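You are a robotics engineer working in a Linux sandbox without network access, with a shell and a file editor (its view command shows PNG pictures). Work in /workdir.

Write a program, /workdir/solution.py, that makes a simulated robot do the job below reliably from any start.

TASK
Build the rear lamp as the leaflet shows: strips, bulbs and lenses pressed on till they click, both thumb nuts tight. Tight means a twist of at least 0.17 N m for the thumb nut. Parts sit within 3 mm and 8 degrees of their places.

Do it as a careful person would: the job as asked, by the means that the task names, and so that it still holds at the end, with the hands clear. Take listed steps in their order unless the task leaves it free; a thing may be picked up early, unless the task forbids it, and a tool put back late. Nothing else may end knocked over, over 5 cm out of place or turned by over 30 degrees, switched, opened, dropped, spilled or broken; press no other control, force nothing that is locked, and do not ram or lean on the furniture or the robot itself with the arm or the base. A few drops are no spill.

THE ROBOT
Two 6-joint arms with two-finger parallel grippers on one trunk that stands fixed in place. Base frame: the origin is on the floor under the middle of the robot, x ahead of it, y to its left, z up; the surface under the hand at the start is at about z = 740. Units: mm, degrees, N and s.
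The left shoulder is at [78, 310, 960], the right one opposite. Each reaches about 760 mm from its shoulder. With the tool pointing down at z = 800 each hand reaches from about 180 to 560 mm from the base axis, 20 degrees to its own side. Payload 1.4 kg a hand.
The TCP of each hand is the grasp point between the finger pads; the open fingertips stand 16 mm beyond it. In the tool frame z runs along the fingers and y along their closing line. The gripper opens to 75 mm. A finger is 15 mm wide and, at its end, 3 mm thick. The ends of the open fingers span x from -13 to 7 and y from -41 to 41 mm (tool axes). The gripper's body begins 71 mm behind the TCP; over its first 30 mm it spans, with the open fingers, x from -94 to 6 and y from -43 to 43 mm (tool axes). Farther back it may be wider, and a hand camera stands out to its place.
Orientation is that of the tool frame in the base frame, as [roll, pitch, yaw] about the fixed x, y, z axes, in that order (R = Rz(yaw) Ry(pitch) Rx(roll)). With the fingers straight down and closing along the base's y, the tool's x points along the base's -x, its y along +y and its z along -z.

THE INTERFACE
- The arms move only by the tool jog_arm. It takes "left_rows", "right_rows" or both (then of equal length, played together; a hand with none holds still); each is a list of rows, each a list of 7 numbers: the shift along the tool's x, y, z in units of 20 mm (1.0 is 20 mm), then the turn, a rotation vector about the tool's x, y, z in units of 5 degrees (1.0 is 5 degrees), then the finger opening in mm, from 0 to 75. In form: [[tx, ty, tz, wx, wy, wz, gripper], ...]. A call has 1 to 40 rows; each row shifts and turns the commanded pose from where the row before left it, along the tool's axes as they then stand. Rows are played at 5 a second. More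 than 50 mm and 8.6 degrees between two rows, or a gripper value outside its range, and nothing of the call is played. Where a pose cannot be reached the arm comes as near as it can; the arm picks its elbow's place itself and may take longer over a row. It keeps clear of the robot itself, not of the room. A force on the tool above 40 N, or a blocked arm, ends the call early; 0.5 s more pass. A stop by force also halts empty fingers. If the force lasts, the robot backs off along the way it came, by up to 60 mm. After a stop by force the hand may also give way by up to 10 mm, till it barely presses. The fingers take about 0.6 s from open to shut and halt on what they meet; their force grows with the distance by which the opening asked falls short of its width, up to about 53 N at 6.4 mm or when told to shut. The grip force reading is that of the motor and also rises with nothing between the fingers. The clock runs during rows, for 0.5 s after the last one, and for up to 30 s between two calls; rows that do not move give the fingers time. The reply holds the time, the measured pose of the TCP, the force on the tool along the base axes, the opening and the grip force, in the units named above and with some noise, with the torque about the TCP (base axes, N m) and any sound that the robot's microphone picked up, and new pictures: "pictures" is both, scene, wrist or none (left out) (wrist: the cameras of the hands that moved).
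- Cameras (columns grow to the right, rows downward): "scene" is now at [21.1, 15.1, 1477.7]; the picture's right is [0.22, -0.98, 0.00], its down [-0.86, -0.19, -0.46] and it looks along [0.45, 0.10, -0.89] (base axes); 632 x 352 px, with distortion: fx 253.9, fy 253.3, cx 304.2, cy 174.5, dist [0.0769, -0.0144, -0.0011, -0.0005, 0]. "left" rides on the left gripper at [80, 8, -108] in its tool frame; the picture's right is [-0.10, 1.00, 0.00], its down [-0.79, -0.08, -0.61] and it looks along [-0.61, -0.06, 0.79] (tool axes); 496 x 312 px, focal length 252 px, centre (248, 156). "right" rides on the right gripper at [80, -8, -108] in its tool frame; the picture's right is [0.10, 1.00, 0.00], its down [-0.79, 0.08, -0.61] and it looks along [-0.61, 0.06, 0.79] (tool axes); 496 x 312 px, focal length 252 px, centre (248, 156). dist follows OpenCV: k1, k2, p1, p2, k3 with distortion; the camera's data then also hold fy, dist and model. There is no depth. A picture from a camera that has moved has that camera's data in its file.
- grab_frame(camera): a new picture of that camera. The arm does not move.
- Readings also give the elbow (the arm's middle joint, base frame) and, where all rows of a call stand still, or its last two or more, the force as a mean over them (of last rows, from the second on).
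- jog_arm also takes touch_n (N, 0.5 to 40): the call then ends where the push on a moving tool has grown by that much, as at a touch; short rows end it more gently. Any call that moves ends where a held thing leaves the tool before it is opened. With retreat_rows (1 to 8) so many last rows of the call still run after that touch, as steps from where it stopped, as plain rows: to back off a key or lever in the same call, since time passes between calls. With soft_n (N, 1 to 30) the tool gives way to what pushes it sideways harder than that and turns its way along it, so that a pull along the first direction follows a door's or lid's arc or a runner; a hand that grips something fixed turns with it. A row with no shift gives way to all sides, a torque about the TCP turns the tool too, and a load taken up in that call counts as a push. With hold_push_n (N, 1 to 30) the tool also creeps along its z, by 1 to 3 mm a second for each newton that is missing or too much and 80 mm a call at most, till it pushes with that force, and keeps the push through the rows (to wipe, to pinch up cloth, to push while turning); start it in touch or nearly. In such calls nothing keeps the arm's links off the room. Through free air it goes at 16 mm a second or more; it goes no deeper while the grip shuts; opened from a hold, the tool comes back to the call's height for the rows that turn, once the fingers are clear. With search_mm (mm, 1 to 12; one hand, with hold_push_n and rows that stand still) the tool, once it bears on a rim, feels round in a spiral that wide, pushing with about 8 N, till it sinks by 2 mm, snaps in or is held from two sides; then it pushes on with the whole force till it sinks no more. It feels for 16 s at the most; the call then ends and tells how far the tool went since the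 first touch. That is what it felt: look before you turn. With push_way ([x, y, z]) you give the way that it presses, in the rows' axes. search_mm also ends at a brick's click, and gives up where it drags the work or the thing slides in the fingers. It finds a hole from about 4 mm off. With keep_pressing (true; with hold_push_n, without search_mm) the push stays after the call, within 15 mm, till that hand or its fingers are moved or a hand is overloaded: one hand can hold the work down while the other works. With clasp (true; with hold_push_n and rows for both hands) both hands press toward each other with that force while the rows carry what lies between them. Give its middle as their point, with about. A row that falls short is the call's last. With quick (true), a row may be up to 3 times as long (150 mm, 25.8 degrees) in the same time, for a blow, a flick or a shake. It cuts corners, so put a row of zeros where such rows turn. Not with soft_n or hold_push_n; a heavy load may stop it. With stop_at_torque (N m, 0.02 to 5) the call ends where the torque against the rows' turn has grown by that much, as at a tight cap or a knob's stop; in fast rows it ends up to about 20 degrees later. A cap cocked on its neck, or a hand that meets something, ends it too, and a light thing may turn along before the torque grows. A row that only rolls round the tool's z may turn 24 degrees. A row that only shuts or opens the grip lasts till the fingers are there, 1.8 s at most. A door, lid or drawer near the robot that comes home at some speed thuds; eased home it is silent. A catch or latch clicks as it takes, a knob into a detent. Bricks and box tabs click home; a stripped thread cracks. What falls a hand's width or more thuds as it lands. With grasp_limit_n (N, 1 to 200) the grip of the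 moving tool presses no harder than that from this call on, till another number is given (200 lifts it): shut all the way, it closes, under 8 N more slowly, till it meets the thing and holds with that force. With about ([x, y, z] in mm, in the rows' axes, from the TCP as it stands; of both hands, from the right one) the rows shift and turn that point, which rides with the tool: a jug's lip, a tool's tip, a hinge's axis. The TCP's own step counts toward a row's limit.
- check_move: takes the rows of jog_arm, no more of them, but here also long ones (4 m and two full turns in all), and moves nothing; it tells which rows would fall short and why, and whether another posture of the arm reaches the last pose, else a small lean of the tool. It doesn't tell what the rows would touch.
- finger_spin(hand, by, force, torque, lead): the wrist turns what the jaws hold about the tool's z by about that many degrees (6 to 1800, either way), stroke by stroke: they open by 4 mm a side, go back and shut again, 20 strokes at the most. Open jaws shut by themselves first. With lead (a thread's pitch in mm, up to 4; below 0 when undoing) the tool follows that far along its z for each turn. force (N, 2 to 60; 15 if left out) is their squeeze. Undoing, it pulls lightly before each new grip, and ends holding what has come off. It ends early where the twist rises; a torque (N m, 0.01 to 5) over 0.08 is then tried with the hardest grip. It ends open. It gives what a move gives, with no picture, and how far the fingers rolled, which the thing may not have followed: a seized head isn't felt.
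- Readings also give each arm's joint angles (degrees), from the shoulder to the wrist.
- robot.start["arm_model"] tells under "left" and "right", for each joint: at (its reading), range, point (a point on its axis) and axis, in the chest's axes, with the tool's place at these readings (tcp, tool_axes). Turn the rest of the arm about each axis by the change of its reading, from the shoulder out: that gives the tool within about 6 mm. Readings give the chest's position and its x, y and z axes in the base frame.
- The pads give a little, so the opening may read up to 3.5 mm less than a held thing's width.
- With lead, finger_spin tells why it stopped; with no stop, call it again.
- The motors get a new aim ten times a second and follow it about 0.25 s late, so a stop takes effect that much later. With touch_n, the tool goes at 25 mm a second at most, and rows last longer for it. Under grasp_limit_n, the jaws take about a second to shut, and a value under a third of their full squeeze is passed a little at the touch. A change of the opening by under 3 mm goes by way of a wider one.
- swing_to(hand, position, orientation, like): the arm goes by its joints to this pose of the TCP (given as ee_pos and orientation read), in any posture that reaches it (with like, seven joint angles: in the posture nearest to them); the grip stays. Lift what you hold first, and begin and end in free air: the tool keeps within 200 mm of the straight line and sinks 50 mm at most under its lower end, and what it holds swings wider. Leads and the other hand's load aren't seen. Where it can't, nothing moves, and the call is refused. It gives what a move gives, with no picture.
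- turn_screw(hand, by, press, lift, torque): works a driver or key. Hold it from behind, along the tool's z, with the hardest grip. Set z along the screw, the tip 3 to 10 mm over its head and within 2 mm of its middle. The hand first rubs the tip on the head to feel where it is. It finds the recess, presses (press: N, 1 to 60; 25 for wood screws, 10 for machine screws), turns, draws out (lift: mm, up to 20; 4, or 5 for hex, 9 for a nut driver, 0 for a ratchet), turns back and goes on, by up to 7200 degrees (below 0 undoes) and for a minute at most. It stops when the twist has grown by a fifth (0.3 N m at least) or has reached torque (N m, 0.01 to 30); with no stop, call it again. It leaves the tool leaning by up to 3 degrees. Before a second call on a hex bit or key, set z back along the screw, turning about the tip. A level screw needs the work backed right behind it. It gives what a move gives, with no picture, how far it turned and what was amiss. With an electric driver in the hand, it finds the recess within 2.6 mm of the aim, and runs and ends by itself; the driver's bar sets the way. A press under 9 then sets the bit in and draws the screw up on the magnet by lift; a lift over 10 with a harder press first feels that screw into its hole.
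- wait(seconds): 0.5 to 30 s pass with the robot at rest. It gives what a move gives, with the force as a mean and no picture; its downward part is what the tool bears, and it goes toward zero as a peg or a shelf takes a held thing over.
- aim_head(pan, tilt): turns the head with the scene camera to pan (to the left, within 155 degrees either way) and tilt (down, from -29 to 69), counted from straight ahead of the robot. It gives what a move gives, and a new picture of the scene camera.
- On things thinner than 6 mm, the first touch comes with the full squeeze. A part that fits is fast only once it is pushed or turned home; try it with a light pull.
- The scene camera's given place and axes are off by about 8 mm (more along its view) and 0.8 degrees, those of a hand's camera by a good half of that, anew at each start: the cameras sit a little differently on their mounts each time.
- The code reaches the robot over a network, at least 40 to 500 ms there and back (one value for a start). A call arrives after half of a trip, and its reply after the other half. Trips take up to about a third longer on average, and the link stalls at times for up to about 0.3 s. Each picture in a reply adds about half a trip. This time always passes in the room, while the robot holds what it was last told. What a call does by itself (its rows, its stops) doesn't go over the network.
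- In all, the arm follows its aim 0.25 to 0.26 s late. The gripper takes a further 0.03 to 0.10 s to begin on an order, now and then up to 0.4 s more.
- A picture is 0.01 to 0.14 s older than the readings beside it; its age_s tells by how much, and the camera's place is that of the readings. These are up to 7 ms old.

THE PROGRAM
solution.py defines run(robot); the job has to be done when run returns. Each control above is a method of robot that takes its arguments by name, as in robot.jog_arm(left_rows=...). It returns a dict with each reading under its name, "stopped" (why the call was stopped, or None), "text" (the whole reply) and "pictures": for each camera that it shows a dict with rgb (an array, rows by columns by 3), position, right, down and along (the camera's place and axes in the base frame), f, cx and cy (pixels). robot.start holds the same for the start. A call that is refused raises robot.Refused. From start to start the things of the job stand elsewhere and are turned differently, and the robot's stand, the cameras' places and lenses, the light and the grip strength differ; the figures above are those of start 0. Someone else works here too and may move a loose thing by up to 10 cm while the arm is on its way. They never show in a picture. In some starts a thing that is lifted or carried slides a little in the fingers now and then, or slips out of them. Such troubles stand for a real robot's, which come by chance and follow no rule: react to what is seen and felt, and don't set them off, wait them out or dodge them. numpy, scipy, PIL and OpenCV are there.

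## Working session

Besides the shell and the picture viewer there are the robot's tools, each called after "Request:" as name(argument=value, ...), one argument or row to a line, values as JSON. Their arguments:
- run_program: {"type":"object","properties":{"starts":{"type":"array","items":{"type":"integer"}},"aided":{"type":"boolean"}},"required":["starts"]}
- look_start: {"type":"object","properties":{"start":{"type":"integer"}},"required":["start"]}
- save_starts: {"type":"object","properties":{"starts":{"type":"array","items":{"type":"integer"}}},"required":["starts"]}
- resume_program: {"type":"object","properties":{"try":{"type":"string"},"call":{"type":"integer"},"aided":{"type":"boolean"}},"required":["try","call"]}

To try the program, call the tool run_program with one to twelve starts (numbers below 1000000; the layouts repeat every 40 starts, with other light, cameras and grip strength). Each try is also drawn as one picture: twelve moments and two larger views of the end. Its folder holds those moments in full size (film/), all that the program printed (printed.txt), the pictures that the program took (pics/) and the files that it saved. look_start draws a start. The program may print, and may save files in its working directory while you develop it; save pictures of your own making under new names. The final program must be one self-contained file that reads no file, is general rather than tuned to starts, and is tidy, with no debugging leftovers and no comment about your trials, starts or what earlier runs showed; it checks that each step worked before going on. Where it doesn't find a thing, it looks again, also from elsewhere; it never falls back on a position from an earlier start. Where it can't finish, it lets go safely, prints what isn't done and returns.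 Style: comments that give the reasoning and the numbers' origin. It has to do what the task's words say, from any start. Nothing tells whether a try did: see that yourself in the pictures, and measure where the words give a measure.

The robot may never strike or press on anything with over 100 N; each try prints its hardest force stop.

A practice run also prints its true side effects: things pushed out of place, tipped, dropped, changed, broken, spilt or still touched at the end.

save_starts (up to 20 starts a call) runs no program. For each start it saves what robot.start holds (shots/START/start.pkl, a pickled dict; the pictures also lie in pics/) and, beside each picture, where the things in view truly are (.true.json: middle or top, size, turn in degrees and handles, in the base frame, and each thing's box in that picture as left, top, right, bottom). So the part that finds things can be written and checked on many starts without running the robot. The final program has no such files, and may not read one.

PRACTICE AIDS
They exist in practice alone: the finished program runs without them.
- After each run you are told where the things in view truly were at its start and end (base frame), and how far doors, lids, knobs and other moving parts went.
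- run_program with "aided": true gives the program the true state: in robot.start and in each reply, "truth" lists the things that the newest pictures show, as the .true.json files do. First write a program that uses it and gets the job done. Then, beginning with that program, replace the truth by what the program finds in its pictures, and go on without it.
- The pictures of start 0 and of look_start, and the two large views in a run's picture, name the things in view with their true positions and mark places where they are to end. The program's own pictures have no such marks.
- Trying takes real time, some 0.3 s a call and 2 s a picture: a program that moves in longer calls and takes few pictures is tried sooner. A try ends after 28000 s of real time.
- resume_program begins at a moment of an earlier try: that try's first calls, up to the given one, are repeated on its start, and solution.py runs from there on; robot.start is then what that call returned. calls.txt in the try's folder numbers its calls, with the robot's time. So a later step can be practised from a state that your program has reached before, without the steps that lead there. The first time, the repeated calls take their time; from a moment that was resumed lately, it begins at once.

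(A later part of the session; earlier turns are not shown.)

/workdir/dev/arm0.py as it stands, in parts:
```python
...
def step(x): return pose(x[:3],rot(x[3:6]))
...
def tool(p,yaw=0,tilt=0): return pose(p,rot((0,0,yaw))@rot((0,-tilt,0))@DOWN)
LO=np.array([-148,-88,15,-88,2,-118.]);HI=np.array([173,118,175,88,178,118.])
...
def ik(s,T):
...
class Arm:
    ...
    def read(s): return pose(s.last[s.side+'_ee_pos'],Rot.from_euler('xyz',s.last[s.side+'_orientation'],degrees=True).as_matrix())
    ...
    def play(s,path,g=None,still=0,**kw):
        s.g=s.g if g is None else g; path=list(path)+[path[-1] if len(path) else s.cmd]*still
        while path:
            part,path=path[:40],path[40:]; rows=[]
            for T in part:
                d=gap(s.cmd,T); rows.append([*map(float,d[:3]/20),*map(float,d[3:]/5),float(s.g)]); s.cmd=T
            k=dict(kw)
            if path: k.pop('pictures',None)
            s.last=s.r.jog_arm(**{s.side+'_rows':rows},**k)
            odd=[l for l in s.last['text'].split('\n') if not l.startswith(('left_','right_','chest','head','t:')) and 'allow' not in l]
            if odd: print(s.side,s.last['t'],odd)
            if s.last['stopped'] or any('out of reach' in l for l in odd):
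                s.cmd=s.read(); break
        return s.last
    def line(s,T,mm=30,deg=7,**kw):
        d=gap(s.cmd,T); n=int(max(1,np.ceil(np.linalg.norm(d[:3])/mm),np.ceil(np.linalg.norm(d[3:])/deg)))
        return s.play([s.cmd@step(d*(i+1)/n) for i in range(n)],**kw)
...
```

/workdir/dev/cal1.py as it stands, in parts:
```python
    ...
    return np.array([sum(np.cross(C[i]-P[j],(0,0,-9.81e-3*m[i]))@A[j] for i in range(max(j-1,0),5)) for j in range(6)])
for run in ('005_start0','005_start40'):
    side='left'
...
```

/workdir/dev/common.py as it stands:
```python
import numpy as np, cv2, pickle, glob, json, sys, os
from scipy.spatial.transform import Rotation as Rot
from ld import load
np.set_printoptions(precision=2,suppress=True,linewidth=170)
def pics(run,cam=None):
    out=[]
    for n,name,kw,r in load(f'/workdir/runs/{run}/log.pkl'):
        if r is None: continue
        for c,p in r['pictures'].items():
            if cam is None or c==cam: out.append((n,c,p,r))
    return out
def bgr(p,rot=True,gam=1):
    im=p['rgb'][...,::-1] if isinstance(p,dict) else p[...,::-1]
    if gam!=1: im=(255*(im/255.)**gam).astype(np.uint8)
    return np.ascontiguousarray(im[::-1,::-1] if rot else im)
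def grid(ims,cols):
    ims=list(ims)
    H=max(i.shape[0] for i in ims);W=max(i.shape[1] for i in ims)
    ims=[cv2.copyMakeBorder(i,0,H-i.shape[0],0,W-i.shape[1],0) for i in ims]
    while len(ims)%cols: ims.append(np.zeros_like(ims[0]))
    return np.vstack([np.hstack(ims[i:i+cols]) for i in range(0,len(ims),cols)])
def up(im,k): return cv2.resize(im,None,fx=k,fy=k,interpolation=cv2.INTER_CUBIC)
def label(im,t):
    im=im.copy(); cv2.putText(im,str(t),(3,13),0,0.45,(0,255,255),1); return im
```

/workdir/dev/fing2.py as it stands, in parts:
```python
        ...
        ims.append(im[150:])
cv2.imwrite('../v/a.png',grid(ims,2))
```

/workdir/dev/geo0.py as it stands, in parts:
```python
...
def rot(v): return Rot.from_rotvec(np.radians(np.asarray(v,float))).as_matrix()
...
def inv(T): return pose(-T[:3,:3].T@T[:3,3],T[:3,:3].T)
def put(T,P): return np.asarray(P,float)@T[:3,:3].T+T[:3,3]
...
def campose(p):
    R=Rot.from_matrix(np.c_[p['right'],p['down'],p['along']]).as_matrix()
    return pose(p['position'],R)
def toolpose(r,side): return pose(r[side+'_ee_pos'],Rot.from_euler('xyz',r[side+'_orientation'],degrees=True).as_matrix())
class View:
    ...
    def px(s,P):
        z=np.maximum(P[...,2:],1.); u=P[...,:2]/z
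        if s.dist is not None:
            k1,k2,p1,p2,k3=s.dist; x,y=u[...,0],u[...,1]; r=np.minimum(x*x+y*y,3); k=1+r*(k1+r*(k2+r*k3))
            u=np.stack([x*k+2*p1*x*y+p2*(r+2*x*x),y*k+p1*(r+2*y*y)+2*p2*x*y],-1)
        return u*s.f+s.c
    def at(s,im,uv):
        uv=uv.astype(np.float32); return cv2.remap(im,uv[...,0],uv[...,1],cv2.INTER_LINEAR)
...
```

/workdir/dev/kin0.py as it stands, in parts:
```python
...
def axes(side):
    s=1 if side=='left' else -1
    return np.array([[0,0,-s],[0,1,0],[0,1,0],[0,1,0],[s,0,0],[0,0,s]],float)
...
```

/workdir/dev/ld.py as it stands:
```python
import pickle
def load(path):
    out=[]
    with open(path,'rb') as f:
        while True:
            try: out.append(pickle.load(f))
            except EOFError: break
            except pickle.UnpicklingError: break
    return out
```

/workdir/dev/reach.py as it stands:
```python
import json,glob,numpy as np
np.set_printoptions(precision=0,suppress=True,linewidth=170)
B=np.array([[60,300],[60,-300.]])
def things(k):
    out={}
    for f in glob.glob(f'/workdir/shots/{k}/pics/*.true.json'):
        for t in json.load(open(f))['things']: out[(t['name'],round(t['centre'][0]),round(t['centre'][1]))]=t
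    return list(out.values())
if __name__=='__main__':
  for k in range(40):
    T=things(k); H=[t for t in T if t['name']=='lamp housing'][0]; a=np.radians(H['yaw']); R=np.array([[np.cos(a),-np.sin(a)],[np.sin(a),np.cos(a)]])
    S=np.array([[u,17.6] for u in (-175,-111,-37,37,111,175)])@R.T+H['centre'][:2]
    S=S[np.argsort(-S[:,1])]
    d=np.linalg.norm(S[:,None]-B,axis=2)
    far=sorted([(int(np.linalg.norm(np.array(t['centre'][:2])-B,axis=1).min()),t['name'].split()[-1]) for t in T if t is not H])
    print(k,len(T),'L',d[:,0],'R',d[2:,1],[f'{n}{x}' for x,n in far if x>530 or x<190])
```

```bash
cd /workdir/dev; cat > t1.py <<'E'
from common import *
from geo0 import *
from reach import things
# rectify the leaflet region of every saved start on a plane behind the housing
ims=[]
for k in range(40):
    S=pickle.load(open(f'/workdir/shots/{k}/start.pkl','rb')); v=View(S['pictures']['scene'])
    H=[t for t in things(k) if t['name']=='lamp housing'][0]
    yaw=0 if k!=28 else 45
    a,b=np.meshgrid(np.arange(330,-330,-2.5),np.arange(400,-40,-2.5))
    P=np.stack([200+b*np.sin(np.radians(15)),a,b*np.cos(np.radians(15))],-1)@rot((0,0,yaw)).T+[*H['centre'][:2],740]
    u=v.px(put(inv(v.T),P)); im=v.at(v.rgb,u).astype(np.uint8)
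    ims.append(label(bgr(im,False,0.8),k))
cv2.imwrite('../v/a.png',grid(ims,6))
E
OMP_NUM_THREADS=1 python3 t1.py
```

```text
(no output)
```

View /workdir/v/a.png

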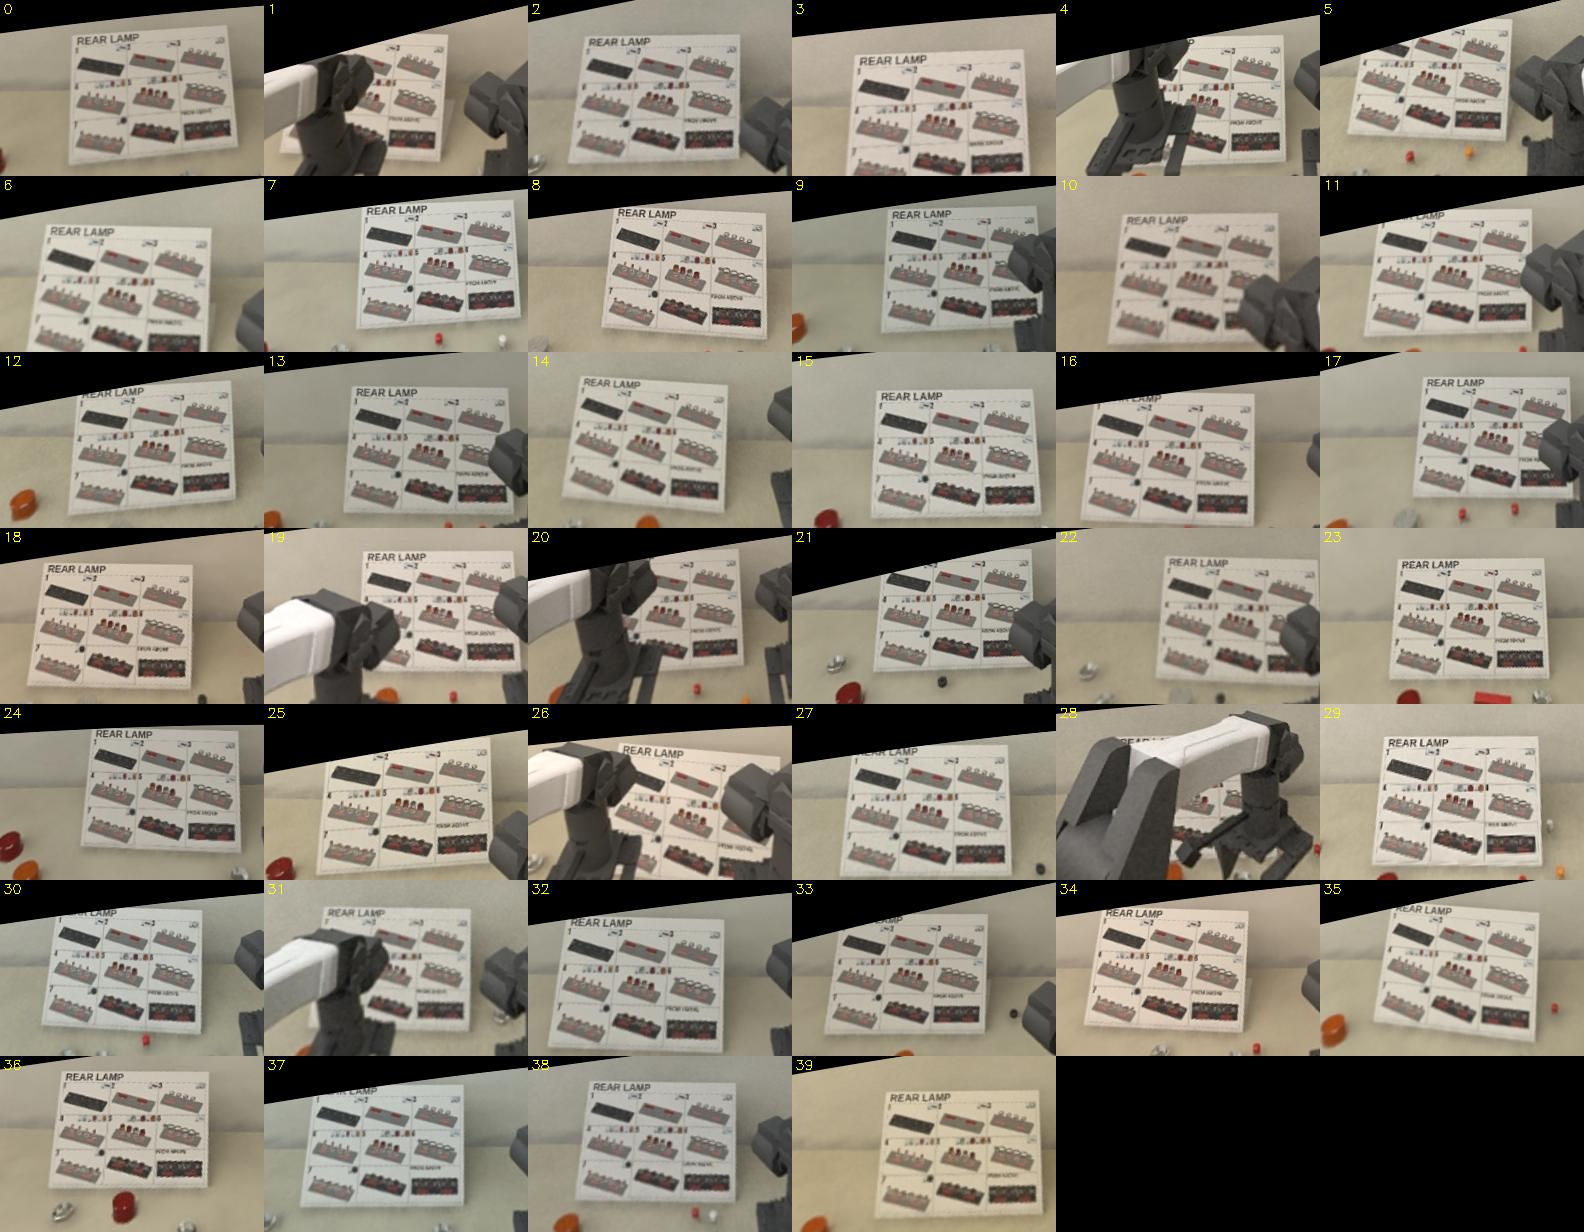

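```bash
cd /workdir/dev; cat > t2.py <<'E'
from common import *
from geo0 import *
ims=[]
for k,side in ((28,'left'),(4,'left'),(20,'left'),(0,'right'),(26,'right'),(1,'right')):
    S=pickle.load(open(f'/workdir/shots/{k}/start.pkl','rb')); p=S['pictures']['scene']; v=View(p)
    T=inv(v.T)@toolpose(S,side); s=1 if side=='left' else -1
    c=v.px(put(T,np.array([[-20,0,-100.]])))[0]; K=4
    im=up(cv2.getRectSubPix(bgr(p,False,0.5),(130,130),(float(c[0]),float(c[1]))),K)
    f=lambda P:tuple(np.round((v.px(put(T,np.array([P],float)))[0]-c+65)*K).astype(int))
    cv2.circle(im,f((80,8*s,-108)),3,(0,0,255),-1); cv2.circle(im,f((0,0,0)),3,(0,255,0),-1)
    B=[(-94,-43),(6,-43),(6,43),(-94,43)]
    for z in (-71,-101):
        for a,b in zip(B,B[1:]+B[:1]): cv2.line(im,f((*a,z)),f((*b,z)),(255,255,0),1)
    ims.append(im)
cv2.imwrite('../v/a.png',grid(ims,3))
E
OMP_NUM_THREADS=1 python3 t2.py
```

```text
(no output)
```

View /workdir/v/a.png

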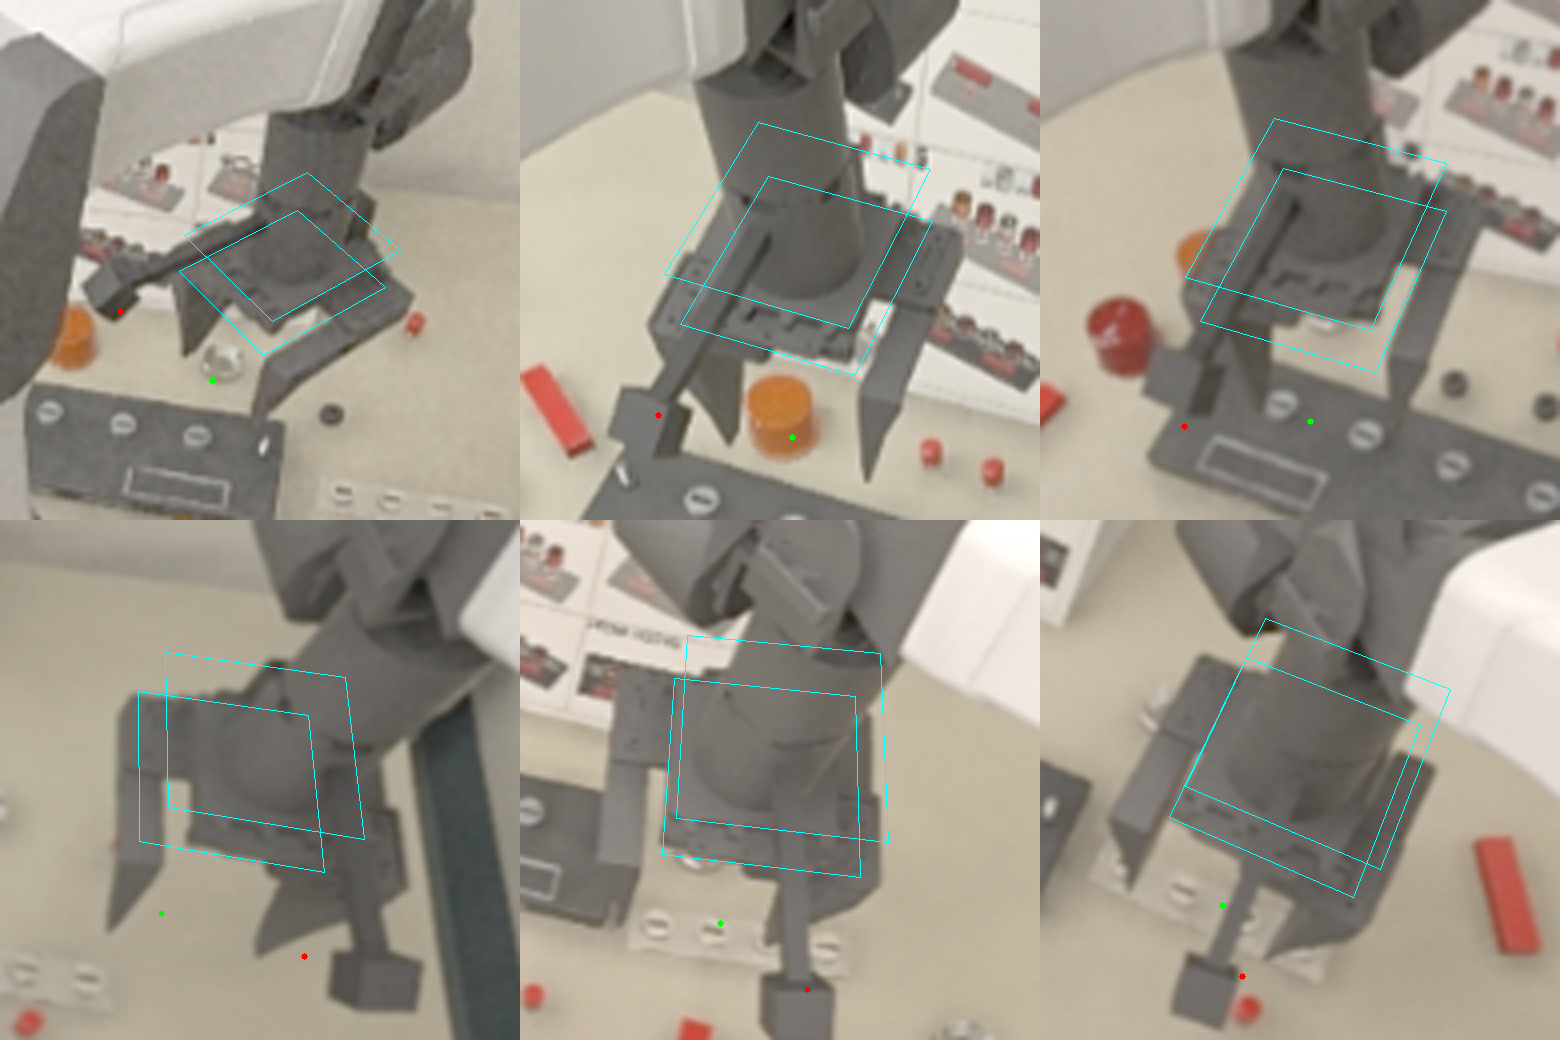

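```bash
cd /workdir/dev; cat > t3.py <<'E'
from common import *
from arm0 import *
from geo0 import toolpose
import arm0
arm0.LO[:]=-999; arm0.HI[:]=999
def replay(run):
    L=load(f'/workdir/runs/{run}/log.pkl'); S=L[0][3]
    cmd={s:toolpose(S,s) for s in ('left','right')}; out=[]
    for n,name,kw,r in L[1:]:
        if name!='jog_arm': continue
        for side,s in (('left',1),('right',-1)):
            if side+'_rows' not in kw: continue
            Q=[ik(s,cmd[side])]
            for row in kw[side+'_rows']:
                cmd[side]=cmd[side]@step(np.r_[np.array(row[:3])*20,np.array(row[3:6])*5]); Q.append(ik(s,cmd[side]))
            bad=r['stopped'] or 'measured one' in r['text'] or 'out of reach' in r['text'] or 'would meet' in r['text']
            q=ik(s,toolpose(r,side))
            if not bad and all(x is not None for x in Q) and q is not None: out.append((n,side,np.array(Q),q,r))
            if bad: cmd[side]=toolpose(r,side)
    return out
if __name__=='__main__':
    for n,side,Q,q,r in replay('005_start0')[:62]: print(n,side[0],len(Q)-1,'dcmd',Q[-1]-Q[0],'err',q-Q[-1],'F',r[side+'_force'])
E
OMP_NUM_THREADS=1 python3 t3.py
```

```text
1 r 8 dcmd [-35.89 -21.4   27.05  -5.61   0.2  -35.79] err [ 0.18  0.32 -0.45  0.27  0.17  0.18] F [2.4, -1.4, 1.8]
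2 r 5 dcmd [0. 0. 0. 0. 0. 0.] err [ 0.18  0.33 -0.43  0.25  0.17  0.18] F [1.8, -1.4, -0.2]
3 r 5 dcmd [0. 0. 0. 0. 0. 0.] err [ 0.3   0.44 -0.49  0.16  0.26  0.3 ] F [-1.7, 0.1, -0.5]
4 r 5 dcmd [0. 0. 0. 0. 0. 0.] err [ 0.15  0.11 -0.28  0.    0.15  0.15] F [1.1, 0.2, 0.4]
5 r 5 dcmd [0. 0. 0. 0. 0. 0.] err [ 0.14  0.09 -0.26  0.    0.15  0.14] F [1.6, 0.2, -0.4]
6 r 5 dcmd [0. 0. 0. 0. 0. 0.] err [ 0.17  0.1  -0.27  0.    0.15  0.17] F [-0.3, 0.3, 0.1]
7 r 5 dcmd [0. 0. 0. 0. 0. 0.] err [ 0.17  0.1  -0.27  0.    0.15  0.17] F [0.1, 0.5, -1.3]
8 r 1 dcmd [0. 0. 0. 0. 0. 0.] err [ 0.22  0.07 -0.13 -0.11  0.14  0.12] F [1.0, -0.5, -0.6]
9 l 6 dcmd [-17.88  27.51 -22.84  -4.38  -0.53 -17.98] err [ 0.02 -0.53  0.69 -0.58  0.27  0.22] F [0.5, 0.9, 0.7]
10 l 5 dcmd [0. 0. 0. 0. 0. 0.] err [ 0.03 -0.5   0.66 -0.59  0.27  0.33] F [-1.9, -1.9, 0.8]
11 l 5 dcmd [0. 0. 0. 0. 0. 0.] err [-0.05 -0.26  0.41 -0.44  0.14  0.35] F [-1.9, -1.7, 0.4]
12 l 5 dcmd [0. 0. 0. 0. 0. 0.] err [-0.08 -0.25  0.29 -0.18 -0.15 -0.08] F [-0.6, -0.6, 0.7]
13 l 5 dcmd [0. 0. 0. 0. 0. 0.] err [-0.05 -0.3   0.37 -0.21 -0.15 -0.05] F [0.2, -0.4, 0.4]
14 l 5 dcmd [0. 0. 0. 0. 0. 0.] err [-0.05 -0.3   0.37 -0.21 -0.15 -0.05] F [0.9, -0.3, 0.0]
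15 l 5 dcmd [0. 0. 0. 0. 0. 0.] err [-0.04 -0.29  0.35 -0.2  -0.15 -0.04] F [0.1, -0.2, -0.7]
16 l 16 dcmd [66.27  8.56 -9.47  0.9   0.   66.27] err [-0.12 -0.66  0.79 -0.48 -0.41 -0.42] F [-4.2, 1.9, -0.4]
17 l 1 dcmd [0. 0. 0. 0. 0. 0.] err [-0.09 -0.7   0.83 -0.59 -0.37 -0.39] F [-2.9, 1.1, -0.4]
18 l 1 dcmd [0. 0. 0. 0. 0. 0.] err [-0.09 -0.7   0.83 -0.59 -0.37 -0.39] F [-1.5, 0.4, -0.2]
19 l 1 dcmd [0. 0. 0. 0. 0. 0.] err [-0.09 -0.7   0.83 -0.59 -0.37 -0.39] F [-2.9, 1.6, 0.3]
20 l 1 dcmd [-0.02  0.12 -0.21  0.09  0.   -0.02] err [-0.09 -0.59  0.63 -0.39 -0.41 -0.39] F [-2.6, 1.6, -0.9]
21 l 1 dcmd [-0.02  0.12 -0.21  0.09  0.   -0.02] err [-0.08 -0.69  0.8  -0.46 -0.41 -0.38] F [-1.5, -0.2, -0.9]
22 l 1 dcmd [-0.02  0.12 -0.21  0.09  0.   -0.02] err [-0.1  -0.64  0.62 -0.34 -0.41 -0.3 ] F [-2.8, 0.2, -0.7]
23 l 1 dcmd [-0.02  0.12 -0.21  0.09  0.   -0.02] err [-0.06 -0.58  0.49 -0.14 -0.34 -0.26] F [-5.3, 2.2, -1.0]
24 l 1 dcmd [-0.02  0.12 -0.21  0.09  0.   -0.02] err [-0.04 -0.63  0.69 -0.29 -0.34 -0.24] F [-2.7, 0.7, 0.0]
25 l 1 dcmd [-0.02  0.12 -0.21  0.09  0.   -0.02] err [-0.02 -0.75  0.9  -0.37 -0.34 -0.22] F [-2.2, 0.9, -0.1]
26 l 1 dcmd [-0.02  0.12 -0.21  0.09  0.   -0.02] err [ 0.01 -0.62  0.69 -0.39 -0.31 -0.19] F [-5.9, 1.3, -0.6]
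27 l 1 dcmd [-0.02  0.12 -0.21  0.09  0.   -0.02] err [ 0.05 -0.77  0.89 -0.44 -0.31 -0.15] F [-3.0, 0.7, 0.3]
28 l 1 dcmd [ 0.02 -0.12  0.21 -0.09  0.    0.02] err [ 0.03 -0.65  0.68 -0.36 -0.31 -0.17] F [-3.2, 0.6, 0.7]
29 l 1 dcmd [ 0.02 -0.12  0.21 -0.09  0.    0.02] err [ 0.01 -0.52  0.47 -0.27 -0.31 -0.19] F [-2.3, 1.5, -0.7]
30 l 1 dcmd [ 0.02 -0.12  0.21 -0.09  0.    0.02] err [-0.05 -0.52  0.55 -0.26 -0.34 -0.25] F [4.8, -0.9, -0.3]
31 l 1 dcmd [ 0.02 -0.12  0.21 -0.09  0.    0.02] err [-0.04 -0.5   0.7  -0.21 -0.32 -0.24] F [2.0, -0.6, 0.5]
32 l 1 dcmd [ 0.02 -0.12  0.21 -0.09  0.    0.02] err [-0.06 -0.37  0.49 -0.13 -0.32 -0.26] F [2.0, 0.1, 0.9]
33 l 1 dcmd [ 0.02 -0.12  0.21 -0.09  0.    0.02] err [-0.08 -0.25  0.29 -0.04 -0.32 -0.28] F [1.8, -0.6, -0.2]
34 l 1 dcmd [ 0.02 -0.12  0.21 -0.09  0.    0.02] err [-0.1  -0.44  0.71 -0.28 -0.32 -0.3 ] F [2.8, -1.6, -0.6]
35 l 1 dcmd [ 0.02 -0.12  0.21 -0.09  0.    0.02] err [-0.02 -0.3   0.41 -0.02 -0.35 -0.32] F [2.5, -0.9, 0.6]
36 l 1 dcmd [-0.06 -0.04  0.07 -0.03  0.   -0.06] err [-0.05 -0.29  0.29  0.   -0.32 -0.25] F [0.1, 0.2, -0.9]
37 l 1 dcmd [-0.06 -0.04  0.07 -0.03  0.   -0.06] err [-0.04 -0.27  0.32 -0.05 -0.32 -0.14] F [0.9, -0.6, 1.1]
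38 l 1 dcmd [-0.06 -0.04  0.07 -0.03  0.   -0.06] err [ 0.02 -0.23  0.25 -0.02 -0.32 -0.08] F [1.8, -0.4, 0.8]
39 l 1 dcmd [-0.06 -0.04  0.07 -0.03  0.   -0.06] err [-0.05 -0.27  0.24  0.02 -0.32 -0.15] F [2.5, -1.6, 0.3]
40 l 1 dcmd [-0.06 -0.04  0.07 -0.03  0.   -0.06] err [ 0.01 -0.22  0.17  0.05 -0.32 -0.09] F [3.1, -0.7, -0.6]
41 l 1 dcmd [-0.06 -0.04  0.07 -0.03  0.   -0.06] err [ 0.07 -0.18  0.1   0.08 -0.32 -0.03] F [1.6, -2.4, 0.6]
42 l 1 dcmd [-0.06 -0.04  0.07 -0.03  0.   -0.06] err [ 0.02 -0.3   0.43 -0.04 -0.35  0.02] F [2.3, -0.8, 0.4]
43 l 1 dcmd [-0.06 -0.04  0.07 -0.03  0.   -0.06] err [ 0.01 -0.24  0.22  0.02 -0.32  0.01] F [-2.3, 0.5, -0.9]
44 l 1 dcmd [ 0.06  0.04 -0.07  0.03  0.    0.06] err [-0.05 -0.27  0.22  0.04 -0.32 -0.05] F [1.8, -1.0, 0.5]
45 l 1 dcmd [ 0.06  0.04 -0.07  0.03  0.    0.06] err [-0.04 -0.36  0.43 -0.17 -0.28 -0.14] F [-2.6, 0.0, -0.3]
46 l 1 dcmd [ 0.06  0.04 -0.07  0.03  0.    0.06] err [-0.08 -0.35  0.37 -0.15 -0.38 -0.28] F [-2.1, 1.6, -0.2]
47 l 1 dcmd [ 0.06  0.04 -0.07  0.03  0.    0.06] err [-0.11 -0.38  0.41 -0.16 -0.38 -0.31] F [-1.8, 0.1, 1.1]
48 l 1 dcmd [ 0.06  0.04 -0.07  0.03  0.    0.06] err [-0.1  -0.33  0.25 -0.14 -0.34 -0.3 ] F [-1.5, 1.5, -0.9]
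49 l 1 dcmd [ 0.06  0.04 -0.07  0.03  0.    0.06] err [-0.09 -0.36  0.22 -0.09 -0.34 -0.28] F [-1.7, 0.8, -0.6]
50 l 1 dcmd [ 0.06  0.04 -0.07  0.03  0.    0.06] err [-0.05 -0.35  0.27 -0.15 -0.34 -0.35] F [-1.2, 0.5, 0.7]
51 l 1 dcmd [ 0.06  0.04 -0.07  0.03  0.    0.06] err [-0.09 -0.32  0.25 -0.16 -0.34 -0.39] F [-5.5, 1.5, -0.5]
52 l 1 dcmd [ 0.   -0.02 -0.08  0.1   0.    0.  ] err [-0.11 -0.32  0.21 -0.21 -0.31 -0.41] F [-1.9, 1.6, 0.5]
53 l 1 dcmd [ 0.   -0.02 -0.08  0.1   0.    0.  ] err [-0.15 -0.33  0.3  -0.29 -0.31 -0.35] F [-1.1, 0.7, 0.1]
54 l 1 dcmd [ 0.   -0.02 -0.08  0.1   0.    0.  ] err [-0.11 -0.37  0.43 -0.29 -0.34 -0.41] F [2.7, -1.0, 0.5]
55 l 1 dcmd [ 0.   -0.02 -0.08  0.1   0.    0.  ] err [-0.02 -0.33  0.4  -0.3  -0.34 -0.32] F [-1.1, 0.6, -1.0]
56 l 1 dcmd [ 0.   -0.02 -0.08  0.1   0.    0.  ] err [-0.05 -0.37  0.52 -0.38 -0.34 -0.25] F [0.3, -0.3, -0.8]
57 l 1 dcmd [ 0.   -0.02 -0.08  0.1   0.    0.  ] err [-0.05 -0.35  0.62 -0.5  -0.34 -0.25] F [1.2, -0.5, -0.3]
58 l 1 dcmd [ 0.   -0.02 -0.08  0.1   0.    0.  ] err [-0.04 -0.23  0.09 -0.09 -0.34 -0.24] F [-5.2, 2.4, -0.2]
59 l 1 dcmd [ 0.   -0.02 -0.09  0.1   0.    0.  ] err [-0.02 -0.38  0.35 -0.3  -0.31 -0.22] F [1.1, 0.1, -1.1]
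60 l 1 dcmd [ 0.    0.02  0.09 -0.1   0.    0.  ] err [-0.01 -0.48  0.5  -0.25 -0.34 -0.31] F [5.8, -2.2, -0.4]
61 l 1 dcmd [ 0.    0.02  0.08 -0.1   0.    0.  ] err [-0.02 -0.5   0.56 -0.15 -0.28 -0.22] F [-0.6, 0.1, -0.3]
62 l 1 dcmd [ 0.    0.02  0.08 -0.1   0.    0.  ] err [-0.03 -0.5   0.42 -0.02 -0.28 -0.23] F [-0.5, -0.2, 0.6]
```

```bash
mkdir -p /workdir/src; cd /workdir/src; cat > 00_head.py <<'E'
"""Builds the rear lamp: strips, reflector cups, bulbs, lenses, bezel, thumb nuts.

Lengths are in mm, angles in degrees, forces in N; a pose is a 4 x 4 matrix.
"""
import cv2
import numpy as np

E
cat > 10_geometry.py <<'E'

# ---------------------------------------------------------------- geometry

UP = np.array([0., 0., 1.])
DOWN = np.diag([-1., 1., -1.])      # tool axes with the fingers straight down
norm = np.linalg.norm


def rot(vector):
    return cv2.Rodrigues(np.radians(np.asarray(vector, float)))[0]


def pose(point=(0, 0, 0), turn=(0, 0, 0)):
    T = np.eye(4)
    T[:3, :3] = turn if np.ndim(turn) == 2 else rot(turn)
    T[:3, 3] = point
    return T


def inv(T):
    return pose(-T[:3, 3] @ T[:3, :3], T[:3, :3].T)


def put(T, points):
    return np.asarray(points, float) @ T[:3, :3].T + T[:3, 3]


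def step(x):
    return pose(x[:3], x[3:6])


def gap(A, B):
    """The step (shift, rotation vector) that leads from pose A to pose B, in A's axes."""
    D = inv(A) @ B
    w = np.array([D[2, 1] - D[1, 2], D[0, 2] - D[2, 0], D[1, 0] - D[0, 1]]) / 2
    angle = np.degrees(np.arctan2(norm(w), (np.trace(D) - 2) / 2))
    return np.concatenate([D[:3, 3], w * angle / max(norm(w), 1e-12)])


def spin(yaw):
    return pose(turn=(0, 0, yaw))


def shifted(T, by):
    return pose(by) @ T


def raised(T, by):
    return shifted(T, (0, 0, by))


def heading(vector):
    return np.degrees(np.arctan2(vector[1], vector[0]))


def along(yaw):
    return np.array([np.cos(np.radians(yaw)), np.sin(np.radians(yaw)), 0.])


def wrap(angle, period=360):
    return (angle + period / 2) % period - period / 2


def lean(T):
    """Angle between a pose's z axis and the vertical."""
    return np.degrees(np.arccos(np.clip(T[2, 2], -1, 1)))


def apart(A, B):
    return norm(A[:2, 3] - B[:2, 3])


def tool_pose(point, yaw=0, tilt=0):
    """Fingers down, closing line level; tilt swings the fingertips forward, towards yaw."""
    return pose(point, rot((0, 0, yaw)) @ rot((0, -tilt, 0)) @ DOWN)


def slopes(function, size, h=0.01):
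    """Jacobian of a function of a vector, at zero."""
    f0 = function(np.zeros(size))
    return np.stack([(function(h * e) - f0) / h for e in np.eye(size)], -1)


# ---------------------------------------------------------------- kinematics
# Axes, link lengths and ranges are those of robot.start["arm_model"]. sign is +1 for the
# left arm and -1 for the right. The joints: turret, shoulder, elbow, wrist pitch, yaw, roll.

JOINT_LOW = np.array([-148., -88., 2., -88., 2., -118.])
JOINT_HIGH = np.array([173., 118., 175., 88., 178., 118.])
UPPER_ARM, FOREARM, FOREARM_BEND = 264., np.hypot(245, 60), np.degrees(np.arctan2(60, 245))
WRIST_LINK = 74.
WRIST_IN_TOOL = np.array([-44., 0., -166.3])


def shoulder(sign):
    return np.array([60., 300. * sign, 960.])


def chain(sign, q):
    """Poses of shoulder, elbow, wrist pitch joint, wrist centre and tool."""
    frames = [pose(shoulder(sign), (0, 0, -sign * q[0])) @ pose((20, 0, 0), (0, q[1], 0))]
    for link in (pose((0, 0, UPPER_ARM), (0, q[2] - 90, 0)),
                 pose((245, 0, 60), (0, q[3] - 90, 0)),
                 pose((0, 0, -WRIST_LINK), rot((sign * (q[4] - 90), 0, 0)) @ rot((0, 0, sign * q[5]))),
                 pose(WRIST_IN_TOOL, DOWN)):
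        frames.append(frames[-1] @ link)
    return frames


def forward(sign, q):
    return chain(sign, q)[-1]


def joints(sign, T):
    """Joint angles for a tool pose; beyond reach the elbow comes out past its range."""
    wrist = put(T, WRIST_IN_TOOL) - shoulder(sign)
    turret = heading(wrist)
    Q = rot((0, 0, -turret)) @ T[:3, :3] @ DOWN
    pitch = np.arctan2(Q[0, 2], Q[2, 2])
    r = norm(wrist[:2]) + WRIST_LINK * np.sin(pitch) - 20
    z = wrist[2] + WRIST_LINK * np.cos(pitch)
    d = np.hypot(r, z)
    at_shoulder, at_elbow = np.degrees(np.arccos(np.clip(
        [(UPPER_ARM ** 2 + d * d - FOREARM ** 2) / (2 * UPPER_ARM * d),
         (UPPER_ARM ** 2 + FOREARM ** 2 - d * d) / (2 * UPPER_ARM * FOREARM)], -1, 1)))
    upper = 90 - heading((r, z)) - at_shoulder
    elbow = 180 + FOREARM_BEND - at_elbow
    return np.array([-sign * turret, upper, elbow, wrap(np.degrees(pitch) - upper - elbow + 180),
                     90 - sign * np.degrees(np.arcsin(np.clip(Q[1, 2], -1, 1))),
                     sign * heading((Q[1, 1], Q[1, 0]))])


def joint_room(q):
    """Degrees left to the nearest joint limit; the elbow also has to stay bent by 20."""
    return min((q - JOINT_LOW).min(), (JOINT_HIGH - q).min(), q[2] - FOREARM_BEND - 17)

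E
cd ../dev; cat > t4.py <<'E'
import sys
from common import *
exec(open('../src/00_head.py').read()+open('../src/10_geometry.py').read())
from geo0 import toolpose,campose
E=[]
for st in (41,43,44,47,55,64):
  for n,c,p,r in pics(f'006_start{st}'):
    if c=='scene': continue
    s=1 if c=='left' else -1; T=toolpose(r,c); q=joints(s,T); qr=np.delete(r[c+'_joint angles'],2)
    E.append(np.r_[s,q-qr,gap(T,forward(s,q)),gap(T,campose(p))[:3],forward(s,qr)[:3,3]-T[:3,3]])
  print(st,r['chest position'], p['position'],r[c+'_ee_pos'],r[c+'_orientation'],p['right'])
E=np.array(E)
for s in (1,-1): print(E[E[:,0]==s].mean(0),'\n',E[E[:,0]==s].std(0))
# farthest reach with level closing line
for h,cam in ((32,25),(10,25),(25,25)):
  for roll in (0,10,20,30):
    best=(0,)
    for yaw in range(0,181,5):
      for tilt in range(-85,86,5):
       for ro in {roll,-roll}:
        R=rot((0,0,yaw))@rot((ro,0,0))@rot((0,-tilt,0))@DOWN
        pts=np.array([[89,8,-119],[6,50,-71],[6,-50,-71],[-94,50,-71],[-94,-50,-71]])@R.T
        if pts[0,2]+h<cam or pts[1:,2].min()+h<5: continue
        for r in range(790,max(best[0],500),-5):
            if joint_room(joints(1,pose((60+r,300,740+h),R)))>1: best=(r,yaw,tilt,ro); break
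    print(h,roll,best)
E
OMP_NUM_THREADS=1 python3 t4.py
```

```text
41 [0.1, -0.1, 959.9] [ 322.3 -131.1  876.7] [443.4, -127.7, 819.1] [-179.3, 27.5, 178.6] [-0.06  1.   -0.06]
43 [-0.2, 0.0, 959.9] [ 250.6 -331.6  925.6] [347.3, -321.3, 834.5] [-179.3, 10.2, -177.5] [-0.14  0.99 -0.03]
44 [-0.2, -0.0, 960.1] [ 348.3 -261.1  921.9] [445.1, -275.6, 831.3] [-179.5, 10.4, 167.8] [ 0.12  0.99 -0.03]
47 [0.1, -0.1, 960.2] [ 250.6 -299.9  921.5] [332.3, -246.4, 830.0] [-179.3, 10.1, -150.8] [-0.57  0.82 -0.03]
55 [0.0, 0.0, 960.0] [ 286.5 -238.1  876.9] [403.1, -272.6, 820.2] [179.7, 27.9, 159.7] [ 0.26  0.96 -0.04]
64 [0.2, -0.0, 960.1] [ 449.6 -278.4  927.6] [536.4, -232.9, 836.4] [179.9, 10.2, -156.7] [-0.48  0.88 -0.02]
[   1.     -0.      0.      0.      0.      0.      0.      0.      0.      0.     -0.     -0.      0.     80.04    8.07 -107.88    0.01   -0.03    0.03] 
 [0.   0.04 0.05 0.06 0.06 0.04 0.05 0.   0.   0.   0.   0.   0.   0.56 0.56 0.27 0.23 0.23 0.24]
[  -1.     -0.      0.     -0.      0.     -0.     -0.      0.     -0.      0.      0.     -0.      0.     80.     -7.63 -106.95   -0.01   -0.      0.  ] 
 [0.   0.04 0.05 0.08 0.06 0.04 0.04 0.   0.   0.   0.   0.   0.   0.47 0.36 0.25 0.22 0.21 0.26]
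32 0 (700, 0, 55, 0)
32 10 (700, 0, 55, 10)
32 20 (700, 0, 55, 20)
32 30 (710, 30, 50, -30)
10 0 (665, 0, 45, 0)
10 10 (670, 5, 45, -10)
10 20 (680, 15, 45, -20)
10 30 (690, 40, 40, -30)
25 0 (685, 0, 50, 0)
25 10 (685, 0, 50, 10)
25 20 (695, 15, 50, -20)
25 30 (710, 30, 50, -30)
```

```bash
cd /workdir/dev; cat > t5.py <<'E'
from common import *
ims=[]
for st,cam,idx in ((41,'scene',1),(41,'left',5),(43,'left',6),(44,'right',5),(47,'left',5),(55,'right',6),(64,'right',5),(64,'scene',1)):
    p=pics(f'006_start{st}',cam)[idx][2]
    a=np.log(cv2.GaussianBlur(p['rgb'].astype(np.float32),(0,0),1.0)+6)
    c=np.stack([a[...,0]-a[...,1],a[...,2]-a[...,1]],-1)
    m=(a[...,1]>np.log(90))&(c[...,1]<-.08)&(c[...,1]>-.3)
    t=np.median(c[m],0); print(st,cam,t,np.exp(np.median(a[m],0)))
    c=c-t; b=c[...,1]-0.3*c[...,0]
    im=cv2.applyColorMap(np.clip(128+b/0.2*127,0,255).astype(np.uint8),cv2.COLORMAP_JET)
    o=np.hstack([bgr(p,False,0.8)[:312,:496],im[:312,:496]]) if cam!='scene' else np.hstack([bgr(p,False,0.8)[:312,70:566],im[:312,70:566]])
    ims.append(o)
cv2.imwrite('../v/a.png',grid(ims,2))
for st in (41,55):
  for n,c,p,r in pics(f'006_start{st}','left')[4:16]:
    a=p['rgb'].reshape(-1,3).astype(float); m=(a[:,1]>90)&(a[:,2]<0.92*a[:,1])&(a[:,2]>.74*a[:,1]); t=np.median(a[m],0); print(st,n,t,np.log(t/t[1]),p['rgb'][-8:,230:260].mean())
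E
OMP_NUM_THREADS=1 python3 t5.py
```

```text
41 scene [ 0.07 -0.15] [144.76 134.33 112.65]
41 left [ 0.04 -0.17] [145.66 140.37 118.17]
43 left [ 0.07 -0.21] [151.83 141.41 113.93]
44 right [ 0.06 -0.19] [152.78 143.67 119.01]
47 left [ 0.06 -0.18] [168.54 158.51 131.87]
55 right [ 0.06 -0.18] [154.2  145.94 121.54]
64 right [ 0.06 -0.18] [120.08 112.49  93.67]
64 scene [ 0.02 -0.15] [142.69 139.54 121.07]
41 7 [148. 142. 118.] [ 0.04  0.   -0.19] 42.290277777777774
41 8 [141. 135. 113.] [ 0.04  0.   -0.18] 47.75277777777778
41 9 [123. 117.  97.] [ 0.05  0.   -0.19] 47.80972222222222
41 10 [120. 114.  94.] [ 0.05  0.   -0.19] 41.51111111111111
41 11 [128. 122. 101.] [ 0.05  0.   -0.19] 49.60138888888889
41 12 [133. 128. 106.] [ 0.04  0.   -0.19] 48.37083333333333
41 13 [122. 116.  96.] [ 0.05  0.   -0.19] 46.980555555555554
41 14 [128. 124. 104.] [ 0.03  0.   -0.18] 49.07222222222222
41 15 [118. 112.  93.] [ 0.05  0.   -0.19] 41.36805555555556
41 17 [108. 102.  85.] [ 0.06  0.   -0.18] 33.42638888888889
41 18 [108. 103.  85.] [ 0.05  0.   -0.19] 34.12361111111111
41 19 [108. 103.  85.] [ 0.05  0.   -0.19] 34.35138888888889
55 7 [155. 145. 118.] [ 0.07  0.   -0.21] 9.841666666666667
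55 8 [158. 147. 120.] [ 0.07  0.   -0.2 ] 10.233333333333333
55 9 [139. 129. 105.] [ 0.07  0.   -0.21] 7.031944444444444
55 10 [133. 122. 100.] [ 0.09  0.   -0.2 ] 13.286111111111111
55 11 [149. 137. 111.] [ 0.08  0.   -0.21] 22.07638888888889
55 12 [133. 124. 102.] [ 0.07  0.   -0.2 ] 14.484722222222222
55 13 [134. 124. 100.] [ 0.08  0.   -0.22] 17.958333333333332
55 14 [144. 133. 108.] [ 0.08  0.   -0.21] 16.740277777777777
55 15 [139. 128. 104.] [ 0.08  0.   -0.21] 23.755555555555556
55 17 [125. 115.  93.] [ 0.08  0.   -0.21] 10.458333333333334
55 19 [132. 122.  99.] [ 0.08  0.   -0.21] 14.193055555555556
55 20 [136. 126. 102.] [ 0.08  0.   -0.21] 14.029166666666667
```

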